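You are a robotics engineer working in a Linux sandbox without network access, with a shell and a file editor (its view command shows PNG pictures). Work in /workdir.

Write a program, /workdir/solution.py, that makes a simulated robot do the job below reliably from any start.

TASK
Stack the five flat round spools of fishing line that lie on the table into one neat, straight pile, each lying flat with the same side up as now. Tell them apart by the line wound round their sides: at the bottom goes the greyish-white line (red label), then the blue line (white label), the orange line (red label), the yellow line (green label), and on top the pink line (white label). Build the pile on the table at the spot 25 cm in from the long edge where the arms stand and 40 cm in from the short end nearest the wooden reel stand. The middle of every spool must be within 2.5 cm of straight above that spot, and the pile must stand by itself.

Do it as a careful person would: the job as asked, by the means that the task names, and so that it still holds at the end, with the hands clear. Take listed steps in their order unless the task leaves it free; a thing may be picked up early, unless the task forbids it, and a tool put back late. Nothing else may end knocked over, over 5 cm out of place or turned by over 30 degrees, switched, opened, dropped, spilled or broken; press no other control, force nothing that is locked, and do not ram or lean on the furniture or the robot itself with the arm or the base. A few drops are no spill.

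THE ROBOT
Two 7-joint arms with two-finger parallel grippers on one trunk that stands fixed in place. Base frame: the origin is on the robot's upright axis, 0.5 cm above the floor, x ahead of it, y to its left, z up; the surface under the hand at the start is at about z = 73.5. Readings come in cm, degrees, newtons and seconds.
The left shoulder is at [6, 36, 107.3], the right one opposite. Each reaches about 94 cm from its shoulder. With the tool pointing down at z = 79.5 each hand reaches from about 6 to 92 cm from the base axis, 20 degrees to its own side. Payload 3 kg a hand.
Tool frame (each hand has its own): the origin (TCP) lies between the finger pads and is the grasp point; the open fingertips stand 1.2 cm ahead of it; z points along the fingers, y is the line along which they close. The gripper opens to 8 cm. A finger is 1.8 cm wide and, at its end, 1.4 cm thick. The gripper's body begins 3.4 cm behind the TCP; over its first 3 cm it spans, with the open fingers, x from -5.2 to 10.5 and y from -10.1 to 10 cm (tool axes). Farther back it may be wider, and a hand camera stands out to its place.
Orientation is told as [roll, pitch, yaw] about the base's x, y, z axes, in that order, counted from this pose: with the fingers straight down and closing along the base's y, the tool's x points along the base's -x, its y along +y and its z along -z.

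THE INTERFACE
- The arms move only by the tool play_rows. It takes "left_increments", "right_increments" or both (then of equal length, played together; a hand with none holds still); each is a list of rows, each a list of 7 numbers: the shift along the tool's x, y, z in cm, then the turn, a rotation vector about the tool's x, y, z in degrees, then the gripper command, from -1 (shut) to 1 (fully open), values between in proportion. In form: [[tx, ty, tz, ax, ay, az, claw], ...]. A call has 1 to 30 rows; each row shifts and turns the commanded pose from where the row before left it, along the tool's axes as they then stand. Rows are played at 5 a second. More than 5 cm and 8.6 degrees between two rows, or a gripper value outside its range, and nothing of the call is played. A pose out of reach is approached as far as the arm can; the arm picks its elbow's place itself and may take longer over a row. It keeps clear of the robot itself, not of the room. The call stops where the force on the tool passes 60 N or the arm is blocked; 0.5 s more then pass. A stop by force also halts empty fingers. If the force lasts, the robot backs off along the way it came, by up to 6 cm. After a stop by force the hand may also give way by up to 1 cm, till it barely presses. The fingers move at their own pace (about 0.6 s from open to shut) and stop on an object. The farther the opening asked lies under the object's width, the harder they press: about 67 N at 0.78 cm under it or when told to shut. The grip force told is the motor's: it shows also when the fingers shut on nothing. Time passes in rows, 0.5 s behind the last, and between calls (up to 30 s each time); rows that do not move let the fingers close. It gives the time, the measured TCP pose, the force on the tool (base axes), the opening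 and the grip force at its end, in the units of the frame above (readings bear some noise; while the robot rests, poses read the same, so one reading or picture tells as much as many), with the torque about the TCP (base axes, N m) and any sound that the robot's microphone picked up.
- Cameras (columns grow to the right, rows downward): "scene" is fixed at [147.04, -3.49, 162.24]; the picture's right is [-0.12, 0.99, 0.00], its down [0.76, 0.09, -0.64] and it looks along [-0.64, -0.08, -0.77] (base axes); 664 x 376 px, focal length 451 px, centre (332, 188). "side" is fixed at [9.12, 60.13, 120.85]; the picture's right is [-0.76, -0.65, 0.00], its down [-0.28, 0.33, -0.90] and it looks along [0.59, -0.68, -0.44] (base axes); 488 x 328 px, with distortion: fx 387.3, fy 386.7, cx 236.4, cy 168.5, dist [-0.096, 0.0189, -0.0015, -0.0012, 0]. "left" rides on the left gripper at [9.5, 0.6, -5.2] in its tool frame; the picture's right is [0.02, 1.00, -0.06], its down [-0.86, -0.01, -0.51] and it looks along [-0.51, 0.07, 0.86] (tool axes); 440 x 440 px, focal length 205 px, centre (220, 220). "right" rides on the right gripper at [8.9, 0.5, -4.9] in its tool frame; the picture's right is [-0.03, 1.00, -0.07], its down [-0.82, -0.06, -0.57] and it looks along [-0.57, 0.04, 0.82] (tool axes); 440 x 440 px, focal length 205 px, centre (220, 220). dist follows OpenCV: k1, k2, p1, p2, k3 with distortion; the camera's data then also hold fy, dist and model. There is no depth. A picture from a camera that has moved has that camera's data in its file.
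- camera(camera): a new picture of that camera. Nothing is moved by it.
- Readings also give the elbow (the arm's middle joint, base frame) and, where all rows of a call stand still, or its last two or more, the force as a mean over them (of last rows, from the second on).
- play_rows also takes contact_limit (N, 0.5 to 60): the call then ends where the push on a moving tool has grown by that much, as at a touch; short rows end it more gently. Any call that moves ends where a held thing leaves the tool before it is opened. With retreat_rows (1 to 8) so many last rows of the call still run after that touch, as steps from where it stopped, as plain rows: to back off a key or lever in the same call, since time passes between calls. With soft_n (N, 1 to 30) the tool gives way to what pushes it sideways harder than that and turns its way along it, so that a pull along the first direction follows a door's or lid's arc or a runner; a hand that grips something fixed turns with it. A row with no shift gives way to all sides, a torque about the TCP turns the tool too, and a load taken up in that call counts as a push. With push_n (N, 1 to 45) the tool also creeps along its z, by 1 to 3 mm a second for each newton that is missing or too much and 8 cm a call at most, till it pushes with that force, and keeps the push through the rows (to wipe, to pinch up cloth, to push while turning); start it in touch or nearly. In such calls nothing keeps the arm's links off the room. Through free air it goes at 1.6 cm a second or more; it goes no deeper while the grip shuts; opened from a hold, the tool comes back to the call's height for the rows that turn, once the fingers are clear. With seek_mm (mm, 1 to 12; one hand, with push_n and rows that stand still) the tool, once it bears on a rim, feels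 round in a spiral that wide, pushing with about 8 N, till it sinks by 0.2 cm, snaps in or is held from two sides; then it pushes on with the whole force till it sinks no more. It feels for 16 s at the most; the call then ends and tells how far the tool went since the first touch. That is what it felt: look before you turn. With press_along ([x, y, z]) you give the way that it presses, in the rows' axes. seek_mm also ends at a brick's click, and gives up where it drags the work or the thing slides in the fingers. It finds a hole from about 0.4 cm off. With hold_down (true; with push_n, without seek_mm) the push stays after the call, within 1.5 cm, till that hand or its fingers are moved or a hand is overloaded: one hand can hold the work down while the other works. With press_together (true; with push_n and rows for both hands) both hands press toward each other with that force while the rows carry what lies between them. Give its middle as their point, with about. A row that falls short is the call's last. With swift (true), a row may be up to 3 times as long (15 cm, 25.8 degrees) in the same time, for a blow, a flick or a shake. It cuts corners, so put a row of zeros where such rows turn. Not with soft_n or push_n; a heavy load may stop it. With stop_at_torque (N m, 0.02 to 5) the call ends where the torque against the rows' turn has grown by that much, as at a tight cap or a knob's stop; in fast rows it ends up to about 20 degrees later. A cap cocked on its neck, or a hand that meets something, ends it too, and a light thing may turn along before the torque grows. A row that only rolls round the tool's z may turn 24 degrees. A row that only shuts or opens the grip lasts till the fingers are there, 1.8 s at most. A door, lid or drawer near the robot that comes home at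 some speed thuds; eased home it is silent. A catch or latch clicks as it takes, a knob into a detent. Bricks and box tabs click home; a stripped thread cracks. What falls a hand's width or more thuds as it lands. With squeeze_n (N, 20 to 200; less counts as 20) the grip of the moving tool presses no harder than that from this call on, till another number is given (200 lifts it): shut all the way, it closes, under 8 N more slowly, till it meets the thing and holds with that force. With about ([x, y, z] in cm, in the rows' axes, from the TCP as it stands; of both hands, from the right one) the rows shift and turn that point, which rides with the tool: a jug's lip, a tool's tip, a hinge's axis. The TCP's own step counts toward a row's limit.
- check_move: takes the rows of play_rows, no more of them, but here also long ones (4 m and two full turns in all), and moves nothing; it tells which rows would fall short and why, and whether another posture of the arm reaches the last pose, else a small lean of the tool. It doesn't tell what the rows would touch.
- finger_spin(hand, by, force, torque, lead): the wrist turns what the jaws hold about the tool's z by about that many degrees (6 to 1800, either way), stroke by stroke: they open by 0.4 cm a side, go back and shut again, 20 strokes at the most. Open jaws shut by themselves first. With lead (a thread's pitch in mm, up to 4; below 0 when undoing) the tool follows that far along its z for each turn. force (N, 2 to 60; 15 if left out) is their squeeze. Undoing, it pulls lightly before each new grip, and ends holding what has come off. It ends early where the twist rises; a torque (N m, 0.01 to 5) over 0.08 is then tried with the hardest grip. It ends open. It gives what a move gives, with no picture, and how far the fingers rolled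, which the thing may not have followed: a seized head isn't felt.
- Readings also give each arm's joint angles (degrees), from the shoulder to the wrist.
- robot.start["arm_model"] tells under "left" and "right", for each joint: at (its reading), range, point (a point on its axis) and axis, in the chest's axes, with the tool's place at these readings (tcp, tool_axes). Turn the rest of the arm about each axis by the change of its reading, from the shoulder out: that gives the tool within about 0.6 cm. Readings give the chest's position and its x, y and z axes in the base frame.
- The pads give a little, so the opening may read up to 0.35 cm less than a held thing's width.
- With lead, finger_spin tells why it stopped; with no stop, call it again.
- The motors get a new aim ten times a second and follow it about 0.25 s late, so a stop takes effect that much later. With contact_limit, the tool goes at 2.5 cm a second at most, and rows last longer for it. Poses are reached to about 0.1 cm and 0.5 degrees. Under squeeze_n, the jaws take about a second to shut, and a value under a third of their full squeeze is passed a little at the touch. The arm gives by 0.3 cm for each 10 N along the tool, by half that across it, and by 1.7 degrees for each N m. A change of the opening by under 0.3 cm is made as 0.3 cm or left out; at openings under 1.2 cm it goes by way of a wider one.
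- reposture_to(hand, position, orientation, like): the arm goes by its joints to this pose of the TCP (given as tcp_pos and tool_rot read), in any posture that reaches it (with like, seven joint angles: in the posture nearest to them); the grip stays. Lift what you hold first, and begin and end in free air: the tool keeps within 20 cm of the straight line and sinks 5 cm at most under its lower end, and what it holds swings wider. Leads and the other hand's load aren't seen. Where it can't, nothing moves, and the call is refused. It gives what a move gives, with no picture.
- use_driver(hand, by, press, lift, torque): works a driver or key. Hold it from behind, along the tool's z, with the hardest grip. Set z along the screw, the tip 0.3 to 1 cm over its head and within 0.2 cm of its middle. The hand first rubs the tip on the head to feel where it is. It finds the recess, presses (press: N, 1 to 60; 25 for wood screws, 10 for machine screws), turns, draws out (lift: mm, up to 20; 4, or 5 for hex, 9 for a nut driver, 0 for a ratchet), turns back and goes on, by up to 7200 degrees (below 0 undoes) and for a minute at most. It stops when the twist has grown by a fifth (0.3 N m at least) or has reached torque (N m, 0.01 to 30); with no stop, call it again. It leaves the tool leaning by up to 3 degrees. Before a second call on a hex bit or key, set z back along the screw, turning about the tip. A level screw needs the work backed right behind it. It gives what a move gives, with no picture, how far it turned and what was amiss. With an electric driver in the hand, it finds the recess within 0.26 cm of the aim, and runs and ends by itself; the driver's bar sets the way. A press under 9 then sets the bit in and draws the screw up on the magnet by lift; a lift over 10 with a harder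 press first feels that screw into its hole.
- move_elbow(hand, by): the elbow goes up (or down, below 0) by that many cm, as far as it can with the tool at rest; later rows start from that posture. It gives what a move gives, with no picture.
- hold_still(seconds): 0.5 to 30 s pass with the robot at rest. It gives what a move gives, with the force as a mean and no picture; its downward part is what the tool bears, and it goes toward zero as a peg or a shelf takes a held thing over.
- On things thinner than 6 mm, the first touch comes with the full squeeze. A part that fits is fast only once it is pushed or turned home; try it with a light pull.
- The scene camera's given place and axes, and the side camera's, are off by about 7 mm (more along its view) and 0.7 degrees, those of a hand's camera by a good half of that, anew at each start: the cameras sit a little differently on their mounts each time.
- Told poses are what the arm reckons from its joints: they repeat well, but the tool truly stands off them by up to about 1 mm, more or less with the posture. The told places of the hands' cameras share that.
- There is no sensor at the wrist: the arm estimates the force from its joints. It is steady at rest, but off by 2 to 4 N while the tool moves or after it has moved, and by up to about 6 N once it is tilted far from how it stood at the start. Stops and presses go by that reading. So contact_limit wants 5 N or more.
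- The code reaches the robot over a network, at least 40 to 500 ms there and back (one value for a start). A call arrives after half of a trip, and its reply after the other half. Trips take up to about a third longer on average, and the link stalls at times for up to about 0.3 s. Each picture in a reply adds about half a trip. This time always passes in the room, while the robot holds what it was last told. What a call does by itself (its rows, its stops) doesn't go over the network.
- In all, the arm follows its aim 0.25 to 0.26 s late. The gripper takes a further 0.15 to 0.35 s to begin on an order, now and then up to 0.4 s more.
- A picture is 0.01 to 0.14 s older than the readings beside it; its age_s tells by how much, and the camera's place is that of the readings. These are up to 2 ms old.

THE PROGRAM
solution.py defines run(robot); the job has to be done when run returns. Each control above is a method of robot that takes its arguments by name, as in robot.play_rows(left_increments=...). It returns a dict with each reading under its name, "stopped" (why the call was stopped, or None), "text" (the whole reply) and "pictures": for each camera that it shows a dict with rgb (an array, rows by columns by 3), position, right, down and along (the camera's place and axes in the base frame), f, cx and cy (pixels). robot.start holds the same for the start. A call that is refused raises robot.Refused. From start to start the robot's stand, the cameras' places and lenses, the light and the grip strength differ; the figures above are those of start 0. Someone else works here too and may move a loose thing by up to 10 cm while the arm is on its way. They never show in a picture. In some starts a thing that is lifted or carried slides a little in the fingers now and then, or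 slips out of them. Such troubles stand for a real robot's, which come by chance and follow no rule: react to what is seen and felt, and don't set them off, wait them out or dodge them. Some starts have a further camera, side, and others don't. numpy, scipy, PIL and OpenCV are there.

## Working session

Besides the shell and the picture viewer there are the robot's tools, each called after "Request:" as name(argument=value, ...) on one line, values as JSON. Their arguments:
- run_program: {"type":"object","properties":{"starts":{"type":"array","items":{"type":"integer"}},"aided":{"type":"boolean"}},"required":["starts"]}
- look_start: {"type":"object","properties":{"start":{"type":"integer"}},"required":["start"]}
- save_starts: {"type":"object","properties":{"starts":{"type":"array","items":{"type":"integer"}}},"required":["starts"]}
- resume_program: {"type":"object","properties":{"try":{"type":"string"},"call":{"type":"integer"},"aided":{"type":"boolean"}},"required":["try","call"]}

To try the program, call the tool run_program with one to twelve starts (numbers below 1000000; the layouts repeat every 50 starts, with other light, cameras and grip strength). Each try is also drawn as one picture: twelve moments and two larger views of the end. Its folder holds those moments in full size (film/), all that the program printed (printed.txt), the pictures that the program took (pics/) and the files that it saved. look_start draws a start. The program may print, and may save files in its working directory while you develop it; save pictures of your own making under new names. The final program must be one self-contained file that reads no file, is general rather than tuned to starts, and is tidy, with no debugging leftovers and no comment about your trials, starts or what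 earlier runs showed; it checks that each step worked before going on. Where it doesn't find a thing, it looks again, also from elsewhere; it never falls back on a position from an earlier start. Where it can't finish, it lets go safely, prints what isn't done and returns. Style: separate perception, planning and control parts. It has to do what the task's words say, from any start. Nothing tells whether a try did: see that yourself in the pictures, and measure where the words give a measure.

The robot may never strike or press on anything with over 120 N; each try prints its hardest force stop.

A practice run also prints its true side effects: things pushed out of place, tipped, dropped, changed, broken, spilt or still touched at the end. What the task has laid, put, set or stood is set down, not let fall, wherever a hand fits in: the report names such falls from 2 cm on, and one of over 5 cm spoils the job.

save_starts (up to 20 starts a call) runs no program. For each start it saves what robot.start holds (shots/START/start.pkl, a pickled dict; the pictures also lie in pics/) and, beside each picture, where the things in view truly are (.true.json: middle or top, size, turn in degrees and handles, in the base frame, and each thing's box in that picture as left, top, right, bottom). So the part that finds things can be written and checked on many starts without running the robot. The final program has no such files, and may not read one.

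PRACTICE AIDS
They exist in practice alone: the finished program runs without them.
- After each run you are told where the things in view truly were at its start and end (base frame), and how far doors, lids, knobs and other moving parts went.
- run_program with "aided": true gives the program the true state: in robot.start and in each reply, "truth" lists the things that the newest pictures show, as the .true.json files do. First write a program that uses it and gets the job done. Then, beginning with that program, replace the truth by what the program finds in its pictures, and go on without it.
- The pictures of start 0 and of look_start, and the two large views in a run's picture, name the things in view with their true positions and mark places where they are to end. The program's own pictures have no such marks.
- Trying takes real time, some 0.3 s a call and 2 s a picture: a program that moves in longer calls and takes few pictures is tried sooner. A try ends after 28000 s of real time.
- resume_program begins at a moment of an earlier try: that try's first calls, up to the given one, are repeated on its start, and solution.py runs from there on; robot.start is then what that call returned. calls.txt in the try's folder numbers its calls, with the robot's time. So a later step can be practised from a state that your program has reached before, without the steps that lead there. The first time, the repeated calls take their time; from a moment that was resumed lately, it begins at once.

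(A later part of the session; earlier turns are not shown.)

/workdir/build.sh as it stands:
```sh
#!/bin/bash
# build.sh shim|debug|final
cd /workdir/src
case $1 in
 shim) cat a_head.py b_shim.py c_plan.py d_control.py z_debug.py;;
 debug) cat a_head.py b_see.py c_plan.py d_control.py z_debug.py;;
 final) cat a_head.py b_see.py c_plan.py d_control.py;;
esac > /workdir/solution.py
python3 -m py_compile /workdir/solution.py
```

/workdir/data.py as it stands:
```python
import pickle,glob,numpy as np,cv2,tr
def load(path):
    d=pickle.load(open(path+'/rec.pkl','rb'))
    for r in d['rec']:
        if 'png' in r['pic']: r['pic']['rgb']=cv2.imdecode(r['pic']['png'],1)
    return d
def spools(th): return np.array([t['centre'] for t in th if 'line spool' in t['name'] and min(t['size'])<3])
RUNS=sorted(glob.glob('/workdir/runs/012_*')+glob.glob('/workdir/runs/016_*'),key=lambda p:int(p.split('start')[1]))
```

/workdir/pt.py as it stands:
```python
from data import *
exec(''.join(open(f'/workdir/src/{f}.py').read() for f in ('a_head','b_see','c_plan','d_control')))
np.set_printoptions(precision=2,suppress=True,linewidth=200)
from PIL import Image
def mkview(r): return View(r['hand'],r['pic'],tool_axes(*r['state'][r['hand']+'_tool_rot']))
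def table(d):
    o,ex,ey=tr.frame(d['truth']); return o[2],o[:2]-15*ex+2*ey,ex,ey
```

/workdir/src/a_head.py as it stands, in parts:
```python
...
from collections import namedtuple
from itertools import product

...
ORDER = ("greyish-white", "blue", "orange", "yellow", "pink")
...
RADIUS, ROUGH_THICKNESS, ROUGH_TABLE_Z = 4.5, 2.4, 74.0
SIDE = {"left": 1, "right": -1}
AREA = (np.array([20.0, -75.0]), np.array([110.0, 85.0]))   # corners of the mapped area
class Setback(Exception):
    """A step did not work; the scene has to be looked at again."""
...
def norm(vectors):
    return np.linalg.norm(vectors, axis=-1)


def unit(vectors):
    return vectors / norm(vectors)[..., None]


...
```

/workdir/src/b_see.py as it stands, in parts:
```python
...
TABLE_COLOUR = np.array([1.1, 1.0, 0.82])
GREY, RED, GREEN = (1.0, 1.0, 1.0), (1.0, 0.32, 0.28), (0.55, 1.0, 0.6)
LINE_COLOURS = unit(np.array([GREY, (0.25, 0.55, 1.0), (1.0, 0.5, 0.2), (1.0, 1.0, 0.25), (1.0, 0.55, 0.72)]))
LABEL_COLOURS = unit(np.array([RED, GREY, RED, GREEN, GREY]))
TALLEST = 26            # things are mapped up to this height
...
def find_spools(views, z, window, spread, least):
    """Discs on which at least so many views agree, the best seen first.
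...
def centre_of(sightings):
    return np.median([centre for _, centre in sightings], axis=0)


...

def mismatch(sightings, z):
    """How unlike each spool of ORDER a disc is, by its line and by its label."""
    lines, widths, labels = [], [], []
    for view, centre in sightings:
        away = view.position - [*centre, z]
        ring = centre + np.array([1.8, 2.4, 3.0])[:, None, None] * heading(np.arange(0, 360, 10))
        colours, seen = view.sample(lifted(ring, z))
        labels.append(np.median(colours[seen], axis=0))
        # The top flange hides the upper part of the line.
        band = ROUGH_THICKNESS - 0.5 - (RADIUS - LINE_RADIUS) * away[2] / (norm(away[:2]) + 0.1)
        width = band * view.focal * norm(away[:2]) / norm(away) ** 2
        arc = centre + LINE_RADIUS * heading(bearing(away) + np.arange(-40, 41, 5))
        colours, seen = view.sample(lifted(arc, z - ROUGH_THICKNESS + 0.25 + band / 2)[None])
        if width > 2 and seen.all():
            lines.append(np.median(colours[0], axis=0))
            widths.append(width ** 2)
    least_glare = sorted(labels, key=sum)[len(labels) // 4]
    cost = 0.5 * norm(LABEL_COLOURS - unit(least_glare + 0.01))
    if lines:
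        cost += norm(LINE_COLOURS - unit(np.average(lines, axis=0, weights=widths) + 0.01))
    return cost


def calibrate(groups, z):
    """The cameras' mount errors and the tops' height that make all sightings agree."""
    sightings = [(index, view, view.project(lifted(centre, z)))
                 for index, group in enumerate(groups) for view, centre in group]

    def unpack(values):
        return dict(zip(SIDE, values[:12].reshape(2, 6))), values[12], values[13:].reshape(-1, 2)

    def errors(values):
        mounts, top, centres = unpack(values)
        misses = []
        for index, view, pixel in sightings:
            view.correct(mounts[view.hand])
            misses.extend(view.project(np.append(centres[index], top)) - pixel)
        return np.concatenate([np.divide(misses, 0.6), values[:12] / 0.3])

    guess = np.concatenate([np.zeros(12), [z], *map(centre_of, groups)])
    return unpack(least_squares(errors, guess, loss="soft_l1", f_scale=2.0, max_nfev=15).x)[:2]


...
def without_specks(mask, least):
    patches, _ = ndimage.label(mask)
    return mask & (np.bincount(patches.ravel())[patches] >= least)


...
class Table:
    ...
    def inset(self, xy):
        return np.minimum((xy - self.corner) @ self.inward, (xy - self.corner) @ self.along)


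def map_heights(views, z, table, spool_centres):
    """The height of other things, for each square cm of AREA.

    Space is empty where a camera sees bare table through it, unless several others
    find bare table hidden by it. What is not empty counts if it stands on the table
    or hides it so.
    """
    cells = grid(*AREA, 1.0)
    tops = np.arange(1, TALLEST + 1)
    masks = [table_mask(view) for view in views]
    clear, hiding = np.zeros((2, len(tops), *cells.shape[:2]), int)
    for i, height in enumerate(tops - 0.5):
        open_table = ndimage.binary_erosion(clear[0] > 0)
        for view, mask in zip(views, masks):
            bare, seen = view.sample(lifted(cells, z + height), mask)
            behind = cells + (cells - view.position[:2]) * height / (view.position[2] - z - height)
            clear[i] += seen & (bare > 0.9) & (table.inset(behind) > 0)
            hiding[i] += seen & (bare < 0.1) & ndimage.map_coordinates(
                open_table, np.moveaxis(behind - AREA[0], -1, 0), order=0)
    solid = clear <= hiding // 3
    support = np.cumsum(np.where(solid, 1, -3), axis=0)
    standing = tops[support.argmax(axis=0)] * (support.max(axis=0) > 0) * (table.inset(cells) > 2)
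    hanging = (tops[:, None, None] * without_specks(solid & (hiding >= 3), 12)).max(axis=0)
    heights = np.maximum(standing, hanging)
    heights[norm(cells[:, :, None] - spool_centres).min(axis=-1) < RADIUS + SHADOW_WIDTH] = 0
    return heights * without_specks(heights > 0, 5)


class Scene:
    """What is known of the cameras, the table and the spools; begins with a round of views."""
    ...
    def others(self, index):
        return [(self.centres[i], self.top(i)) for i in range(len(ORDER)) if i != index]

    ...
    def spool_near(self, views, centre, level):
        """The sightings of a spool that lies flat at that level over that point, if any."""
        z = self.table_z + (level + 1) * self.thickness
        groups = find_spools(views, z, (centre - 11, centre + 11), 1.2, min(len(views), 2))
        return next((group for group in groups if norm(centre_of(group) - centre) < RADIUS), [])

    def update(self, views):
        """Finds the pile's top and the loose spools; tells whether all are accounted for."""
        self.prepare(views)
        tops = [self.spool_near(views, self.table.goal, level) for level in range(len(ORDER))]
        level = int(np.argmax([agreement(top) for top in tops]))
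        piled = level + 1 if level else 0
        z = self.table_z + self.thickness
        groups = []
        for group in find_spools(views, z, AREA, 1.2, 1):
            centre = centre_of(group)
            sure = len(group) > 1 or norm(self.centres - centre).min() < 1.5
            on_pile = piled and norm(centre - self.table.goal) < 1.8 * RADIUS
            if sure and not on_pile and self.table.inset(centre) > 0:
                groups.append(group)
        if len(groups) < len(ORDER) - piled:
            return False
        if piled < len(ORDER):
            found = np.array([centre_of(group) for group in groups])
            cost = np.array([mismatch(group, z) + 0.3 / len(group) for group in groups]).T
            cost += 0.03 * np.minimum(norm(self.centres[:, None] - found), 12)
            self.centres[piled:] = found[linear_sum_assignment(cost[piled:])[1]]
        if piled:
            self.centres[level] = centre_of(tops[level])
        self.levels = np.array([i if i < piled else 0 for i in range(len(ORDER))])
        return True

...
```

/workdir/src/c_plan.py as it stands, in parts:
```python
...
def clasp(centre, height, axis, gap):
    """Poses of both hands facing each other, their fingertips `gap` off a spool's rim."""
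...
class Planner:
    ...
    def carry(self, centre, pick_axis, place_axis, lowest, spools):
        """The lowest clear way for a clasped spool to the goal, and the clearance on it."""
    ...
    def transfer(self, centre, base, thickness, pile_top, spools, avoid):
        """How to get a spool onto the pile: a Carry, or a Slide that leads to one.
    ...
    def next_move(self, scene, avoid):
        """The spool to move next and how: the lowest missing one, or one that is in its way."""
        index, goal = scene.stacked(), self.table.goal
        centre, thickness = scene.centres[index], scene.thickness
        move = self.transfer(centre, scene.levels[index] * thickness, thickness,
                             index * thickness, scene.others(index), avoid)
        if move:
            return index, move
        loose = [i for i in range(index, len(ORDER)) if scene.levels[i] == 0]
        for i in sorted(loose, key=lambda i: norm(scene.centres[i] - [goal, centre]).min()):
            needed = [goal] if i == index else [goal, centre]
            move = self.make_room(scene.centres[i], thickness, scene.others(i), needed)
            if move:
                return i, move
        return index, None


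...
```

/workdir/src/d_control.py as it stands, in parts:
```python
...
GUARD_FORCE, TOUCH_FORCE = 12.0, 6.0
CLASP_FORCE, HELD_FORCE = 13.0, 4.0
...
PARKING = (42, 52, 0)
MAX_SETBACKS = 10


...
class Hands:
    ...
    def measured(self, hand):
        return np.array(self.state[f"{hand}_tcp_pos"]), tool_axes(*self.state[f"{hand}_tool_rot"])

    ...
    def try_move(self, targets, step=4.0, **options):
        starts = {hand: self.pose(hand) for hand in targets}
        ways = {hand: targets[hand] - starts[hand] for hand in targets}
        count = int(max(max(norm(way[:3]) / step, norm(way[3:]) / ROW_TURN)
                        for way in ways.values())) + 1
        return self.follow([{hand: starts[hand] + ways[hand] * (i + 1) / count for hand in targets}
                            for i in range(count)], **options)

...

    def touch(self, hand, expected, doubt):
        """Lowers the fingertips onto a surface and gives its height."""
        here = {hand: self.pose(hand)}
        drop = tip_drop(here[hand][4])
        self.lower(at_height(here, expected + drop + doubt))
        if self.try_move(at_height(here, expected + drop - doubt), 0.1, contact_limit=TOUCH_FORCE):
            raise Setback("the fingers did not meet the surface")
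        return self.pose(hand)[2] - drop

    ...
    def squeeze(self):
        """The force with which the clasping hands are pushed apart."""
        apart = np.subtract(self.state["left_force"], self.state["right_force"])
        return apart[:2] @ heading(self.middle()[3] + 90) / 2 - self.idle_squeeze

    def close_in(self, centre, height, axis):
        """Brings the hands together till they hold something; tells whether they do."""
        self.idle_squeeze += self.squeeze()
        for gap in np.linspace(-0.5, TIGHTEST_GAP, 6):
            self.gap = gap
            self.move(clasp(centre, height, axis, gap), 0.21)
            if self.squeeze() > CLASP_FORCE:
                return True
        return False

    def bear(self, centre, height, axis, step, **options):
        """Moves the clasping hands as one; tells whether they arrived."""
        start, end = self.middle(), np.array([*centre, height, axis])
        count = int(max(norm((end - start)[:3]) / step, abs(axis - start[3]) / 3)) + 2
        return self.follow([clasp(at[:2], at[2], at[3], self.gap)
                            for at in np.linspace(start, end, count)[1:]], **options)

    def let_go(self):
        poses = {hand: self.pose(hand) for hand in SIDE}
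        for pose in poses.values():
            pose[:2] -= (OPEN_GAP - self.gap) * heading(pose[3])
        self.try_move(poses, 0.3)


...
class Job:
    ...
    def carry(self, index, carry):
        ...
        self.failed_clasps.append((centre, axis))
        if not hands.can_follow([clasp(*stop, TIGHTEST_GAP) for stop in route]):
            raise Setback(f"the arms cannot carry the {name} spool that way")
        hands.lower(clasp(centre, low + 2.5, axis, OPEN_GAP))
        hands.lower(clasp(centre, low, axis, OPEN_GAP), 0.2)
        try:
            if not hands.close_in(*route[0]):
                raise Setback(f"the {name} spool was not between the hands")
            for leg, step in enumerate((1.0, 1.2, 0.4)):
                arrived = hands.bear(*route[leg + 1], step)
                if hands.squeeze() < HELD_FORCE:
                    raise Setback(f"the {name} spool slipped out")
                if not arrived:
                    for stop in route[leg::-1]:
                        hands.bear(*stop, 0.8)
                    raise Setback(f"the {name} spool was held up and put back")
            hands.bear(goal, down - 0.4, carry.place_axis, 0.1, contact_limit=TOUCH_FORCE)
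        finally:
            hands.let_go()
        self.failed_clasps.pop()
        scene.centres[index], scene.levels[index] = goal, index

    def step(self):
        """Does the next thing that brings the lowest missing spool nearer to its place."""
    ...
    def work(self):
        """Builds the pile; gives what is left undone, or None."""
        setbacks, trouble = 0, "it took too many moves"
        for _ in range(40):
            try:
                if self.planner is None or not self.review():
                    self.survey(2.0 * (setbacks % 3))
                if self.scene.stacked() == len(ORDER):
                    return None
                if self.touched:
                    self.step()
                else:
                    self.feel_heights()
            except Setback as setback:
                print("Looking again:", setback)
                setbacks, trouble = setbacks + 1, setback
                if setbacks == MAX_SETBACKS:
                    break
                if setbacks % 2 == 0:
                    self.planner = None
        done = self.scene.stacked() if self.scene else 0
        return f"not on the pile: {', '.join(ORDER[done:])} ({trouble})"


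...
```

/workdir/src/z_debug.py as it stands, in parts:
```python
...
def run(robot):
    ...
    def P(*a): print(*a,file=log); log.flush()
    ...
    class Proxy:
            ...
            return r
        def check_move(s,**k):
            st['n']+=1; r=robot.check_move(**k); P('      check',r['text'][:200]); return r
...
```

View /tmp/a.png

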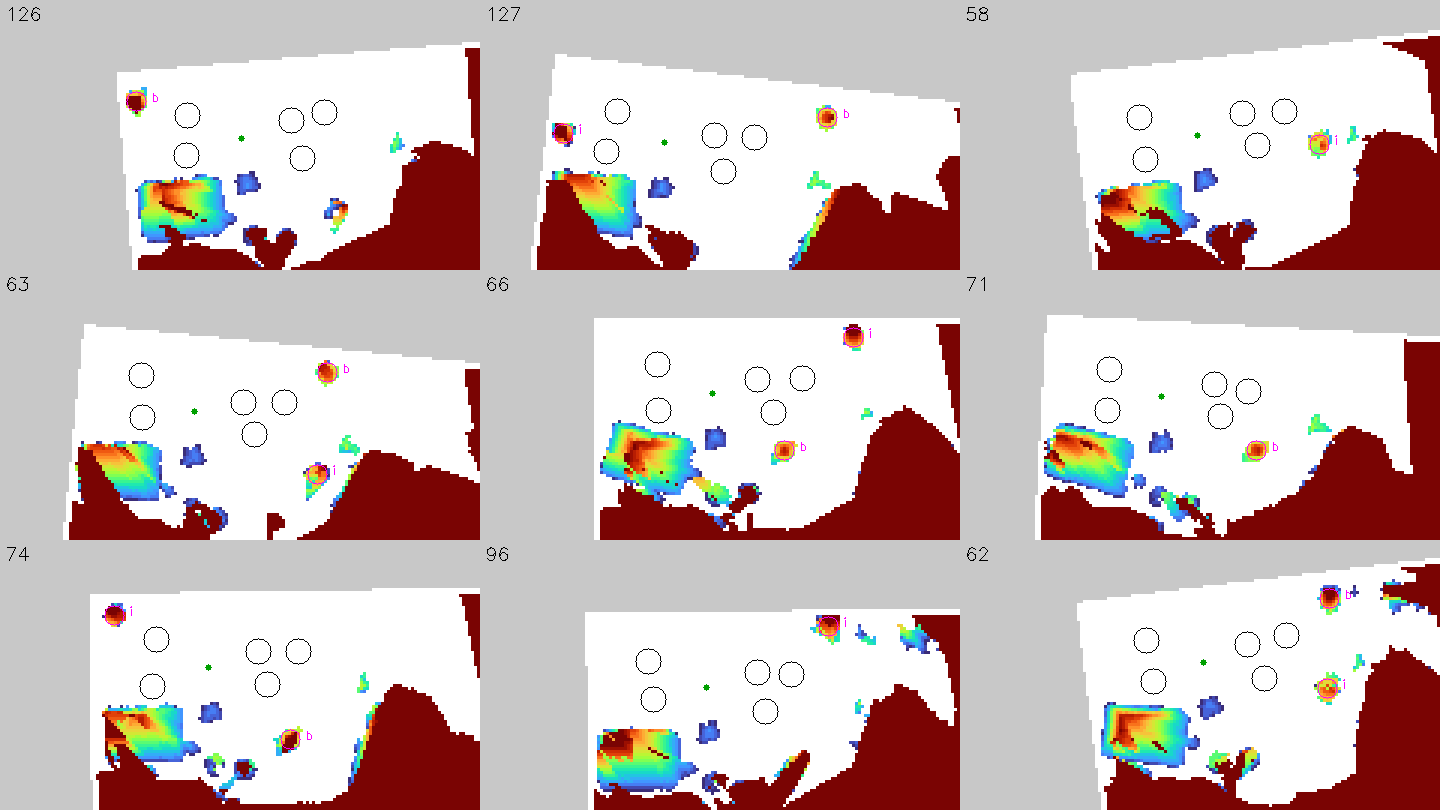

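```bash
cd /workdir && python3 - <<'EOF'
s=open('src/b_see.py').read()
s=s.replace('''    return heights * without_specks(heights > 0, 5)''','''    heights *= without_specks(heights > 0, 5)
    return np.where(heights > 2, ndimage.maximum_filter(heights, 7), heights)''')
s=s.replace('''    or hides it so.
''','''    or hides it so, and is taken to be as tall as the tallest part nearby.
''')
s=s.replace('''        groups = find_spools(views, z, (centre - 11, centre + 11), 1.2, min(len(views), 2))
''','''        least = max(min(len(views), 2), len(views) // 3)
        groups = find_spools(views, z, (centre - 11, centre + 11), 1.2, least)
''')
s=s.replace('''        tops = [self.spool_near(views, self.table.goal, level) for level in range(len(ORDER))]
''','''        tops = [self.spool_near(views, self.table.goal, level)
                for level in range(min(self.levels.max() + 2, len(ORDER)))]
''')
s=s.replace("cost += 0.03 * np.minimum","cost += 0.015 * np.minimum")
s=s.replace('''    cost = 0.5 * norm(LABEL_COLOURS - unit(least_glare + 0.01))
    if lines:
        cost += norm(LINE_COLOURS - unit(np.average(lines, axis=0, weights=widths) + 0.01))
    return cost
''','''    by_label = 0.5 * norm(LABEL_COLOURS - unit(least_glare + 0.01))
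    if not lines:
        return by_label + 0.2
    return by_label + norm(LINE_COLOURS - unit(np.average(lines, axis=0, weights=widths) + 0.01))
''')
open('src/b_see.py','w').write(s)

s=open('src/c_plan.py').read()
old=s[s.index("        move = self.transfer(centre, scene.levels"):s.index("        loose = [i for i")]
new='''        spot_taken = index == 0 and norm(scene.centres[1:] - goal).min() < 2 * RADIUS + 0.5
        if not spot_taken:
            move = self.transfer(centre, scene.levels[index] * thickness, thickness,
                                 index * thickness, scene.others(index), avoid)
            if move:
                return index, move
'''
s=s.replace(old,new)
open('src/c_plan.py','w').write(s)

s=open('src/d_control.py').read()
s=s.replace("            self.move(clasp(centre, height, axis, gap), 0.21)","            self.try_move(clasp(centre, height, axis, gap), 0.21)")
old=s[s.index("            for leg, step in enumerate((1.0, 1.2, 0.4)):"):s.index("        finally:\n            hands.let_go()")]
new='''            for leg, step in enumerate((1.0, 1.2, 0.4)):
                arrived = hands.bear(*route[leg + 1], step)
                if hands.squeeze() < HELD_FORCE:
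                    raise Setback(f"the {name} spool slipped out")
                if not arrived:
                    hands.put_back(route[:leg + 1])
                    raise Setback(f"the {name} spool was held up and put back")
            if hands.bear(goal, down - 0.9, carry.place_axis, 0.1, contact_limit=TOUCH_FORCE):
                hands.put_back(route)
                raise Setback(f"the {name} spool met nothing to rest on")
'''
s=s.replace(old,new)
s=s.replace('''    def let_go(self):''','''    def put_back(self, route):
        for stop in reversed(route):
            self.bear(*stop, 0.6)

    def let_go(self):''')
s=s.replace('''    def touch(self, hand''','''    def unwind(self):
        """Turns back a shoulder that has drifted round; the hands must be high up."""
        for hand in SIDE:
            if abs(self.state[f"{hand}_joint angles"][0]) > SHOULDER_DRIFT:
                with suppress(self.robot.Refused):
                    self.state = self.robot.reposture_to(
                        hand=hand, position=self.state[f"{hand}_tcp_pos"],
                        orientation=self.state[f"{hand}_tool_rot"], like=EASY_POSTURE)
                self.told[hand] = self.measured(hand)

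    def touch(self, hand''')
s=s.replace("MAX_SETBACKS = 10\n","EASY_POSTURE, SHOULDER_DRIFT = [0, 0, 0, 120, 0, 55, 0], 35.0\nMAX_SETBACKS = 10\n")
s=s.replace('''                if self.touched:
                    self.step()''','''                self.hands.unwind()
                if self.touched:
                    self.step()''')
open('src/d_control.py','w').write(s)
s=open('src/a_head.py').read()
s=s.replace("from itertools","from contextlib import suppress\nfrom itertools"); open('src/a_head.py','w').write(s)
s=open('src/z_debug.py').read()
s=s.replace("        def check_move(s,**k):","""        def reposture_to(s,**k):
            st['n']+=1; h=k['hand']; b=st['last']
            try: r=robot.reposture_to(**k)
            except robot.Refused as e:
                P('   REPOSTURE REFUSED',e); raise
            st['last']=r; P('   REPOSTURE',h,'dt%.0f'%(r['t']-b['t']),b[h+'_joint angles'],r[h+'_joint angles'],k['position'],r[h+'_tcp_pos'],r['stopped']); return r
        def check_move(s,**k):""")
open('src/z_debug.py','w').write(s)
EOF
cat > t_false.py <<'EOF'
from pt import *
import sys,itertools
from multiprocessing import Pool
runs=[p for a in sys.argv[1:] for p in sorted(glob.glob('/workdir/runs/'+a))]
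def one(p):
    d=load(p); s=int(p.split('start')[1]); V=[mkview(r) for r in d['rec'][:12]]
    sc=Scene(V); sc.update(V); z=sc.table_z+2.4
    G=[g for g in find_spools(V,z,AREA,1.2,2) if sc.table.inset(centre_of(g))>0]
    T=[min(G,key=lambda g:norm(centre_of(g)-c)) for c in sc.centres]; C=np.array([mismatch(g,z) for g in T])
    costs=sorted(C[range(5),q].sum() for q in itertools.permutations(range(5)))
    return '%d n%d own%.2f mg%.2f '%(s,min(map(len,T)),C.diagonal().max(),costs[1]-costs[0])+' '.join('F%d:%.2f'%(len(g),mismatch(g,z).min()) for g in G if not any(g is t for t in T))
print(' | '.join(Pool(2).map(one,runs)))
EOF
python3 t_false.py '012*' '016*' '020*' '021*'; python3 t_cover.py '016_start1*' '021*' | sed 's/goal[^|]*//g'; ./build.sh debug
```

```text
0 n8 own0.37 mg0.55  | 3 n7 own0.44 mg0.38  | 12 n8 own0.42 mg0.44  | 13 n8 own0.18 mg0.74  | 16 n7 own0.44 mg0.45  | 21 n7 own0.25 mg0.74  | 24 n8 own0.33 mg0.58  | 27 n7 own0.32 mg0.65  | 39 n7 own0.26 mg0.76  | 46 n7 own0.38 mg0.50 F2:0.30 | 8 n7 own0.43 mg0.45 F2:0.32 | 9 n8 own0.26 mg0.75  | 53 n7 own0.22 mg0.77  | 59 n8 own0.29 mg0.69  | 60 n8 own0.23 mg0.79 F3:0.36 | 62 n7 own0.38 mg0.53  | 76 n7 own0.37 mg0.55 F2:0.33 | 77 n7 own0.32 mg0.61  | 126 n8 own0.34 mg0.63  | 127 n8 own0.29 mg0.68  | 58 n8 own0.39 mg0.51 F2:0.29 | 63 n8 own0.22 mg0.77  | 66 n7 own0.38 mg0.52 F2:0.25 | 71 n7 own0.35 mg0.54  | 74 n7 own0.25 mg0.73  | 96 n7 own0.43 mg0.38 F2:0.33 F2:0.31
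  12 b-0.3 i-0.5 g  0 |  13 b-0.2 i-0.1 g  0 |  16 i-0.1 b 0.0 g  0 | 126 b-0.2       g  0 | 127 b-0.1 i-0.2 g  0 |  58 i-0.2       g  0 |  63 b-0.3 i 0.2 g  0 |  66 i-0.1 b 0.0 g  0 |  71 b 0.0       g  0 |  74 i-0.1 b 0.1 g  0 |  96 i-0.1       g  0 
```

```bash
cd /workdir && sed -i 's|mismatch(group, z) + 0.3 / len(group)|mismatch(group, z) - 0.07 * len(group)|' src/b_see.py && cat > t_col.py <<'EOF'
from pt import *
import pt,sys,itertools,inspect
from multiprocessing import Pool
src=open('src/b_see.py').read(); f=src[src.index('def mismatch'):src.index('def calibrate')]
f=f[:f.index('    by_label')].replace('mismatch','cols')+'    return unit(np.average(lines, axis=0, weights=widths) + 0.01) if lines else np.full(3,np.nan), unit(least_glare+0.01)\n'; exec(f)
runs=[p for a in sys.argv[1:] for p in sorted(glob.glob('/workdir/runs/'+a))]
def one(p):
    d=load(p); V=[mkview(r) for r in d['rec'][:12]]
    sc=Scene(V); sc.update(V); z=sc.table_z+2.4
    G=find_spools(V,z,AREA,1.2,2)
    T=[min(G,key=lambda g:norm(centre_of(g)-c)) for c in sc.centres]
    return [cols(g,z) for g in T]
A=np.array(Pool(2).map(one,runs)); np.save('/tmp/cols.npy',A)
for i in range(5): print(ORDER[i],'line',A[:,i,0].mean(0),A[:,i,0].std(0),'ref',LINE_COLOURS[i],'label',A[:,i,1].mean(0),A[:,i,1].std(0),LABEL_COLOURS[i])
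EOF
python3 t_col.py '012*' '016*' '020*' '021*'
```

```text
greyish-white line [0.6  0.59 0.54] [0.01 0.   0.01] ref [0.58 0.58 0.58] label [0.87 0.39 0.3 ] [0.02 0.02 0.03] [0.92 0.29 0.26]
blue line [0.46 0.55 0.69] [0.06 0.02 0.05] ref [0.21 0.47 0.86] label [0.6  0.58 0.54] [0.01 0.   0.01] [0.58 0.58 0.58]
orange line [0.87 0.45 0.21] [0.01 0.01 0.03] ref [0.88 0.44 0.18] label [0.88 0.38 0.29] [0.02 0.03 0.04] [0.92 0.29 0.26]
yellow line [0.69 0.69 0.21] [0.01 0.02 0.02] ref [0.7  0.7  0.17] label [0.55 0.68 0.49] [0.02 0.02 0.01] [0.43 0.78 0.47]
pink line [0.75 0.46 0.48] [0.01 0.01 0.01] ref [0.74 0.41 0.53] label [0.61 0.59 0.54] [0.01 0.   0.01] [0.58 0.58 0.58]
```

```bash
cd /workdir && python3 - <<'EOF'
s=open('src/b_see.py').read()
old=s[s.index("GREY, RED, GREEN ="):s.index("LABEL_COLOURS =")]
new='''GREY, RED, GREEN = (1.0, 0.98, 0.92), (1.0, 0.42, 0.33), (0.75, 1.0, 0.7)
BLUE, ORANGE, YELLOW, PINK = (0.48, 0.7, 1.0), (1.0, 0.5, 0.22), (1.0, 1.0, 0.28), (1.0, 0.58, 0.66)
LINE_COLOURS = unit(np.array([GREY, BLUE, ORANGE, YELLOW, PINK]))
'''
open('src/b_see.py','w').write(s.replace(old,new))
EOF
python3 t_false.py '016_start1*' '016_start8' '021*'; ./build.sh debug
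```

```text
12 n8 own0.22 mg0.50  | 13 n8 own0.06 mg0.80  | 16 n7 own0.24 mg0.52  | 8 n7 own0.22 mg0.50 F2:0.26 | 126 n8 own0.13 mg0.71  | 127 n8 own0.09 mg0.73  | 58 n8 own0.18 mg0.57 F2:0.22 | 63 n8 own0.07 mg0.79  | 66 n7 own0.17 mg0.60 F2:0.21 | 71 n7 own0.15 mg0.60  | 74 n7 own0.10 mg0.74  | 96 n7 own0.24 mg0.45 F2:0.30 F2:0.27
```

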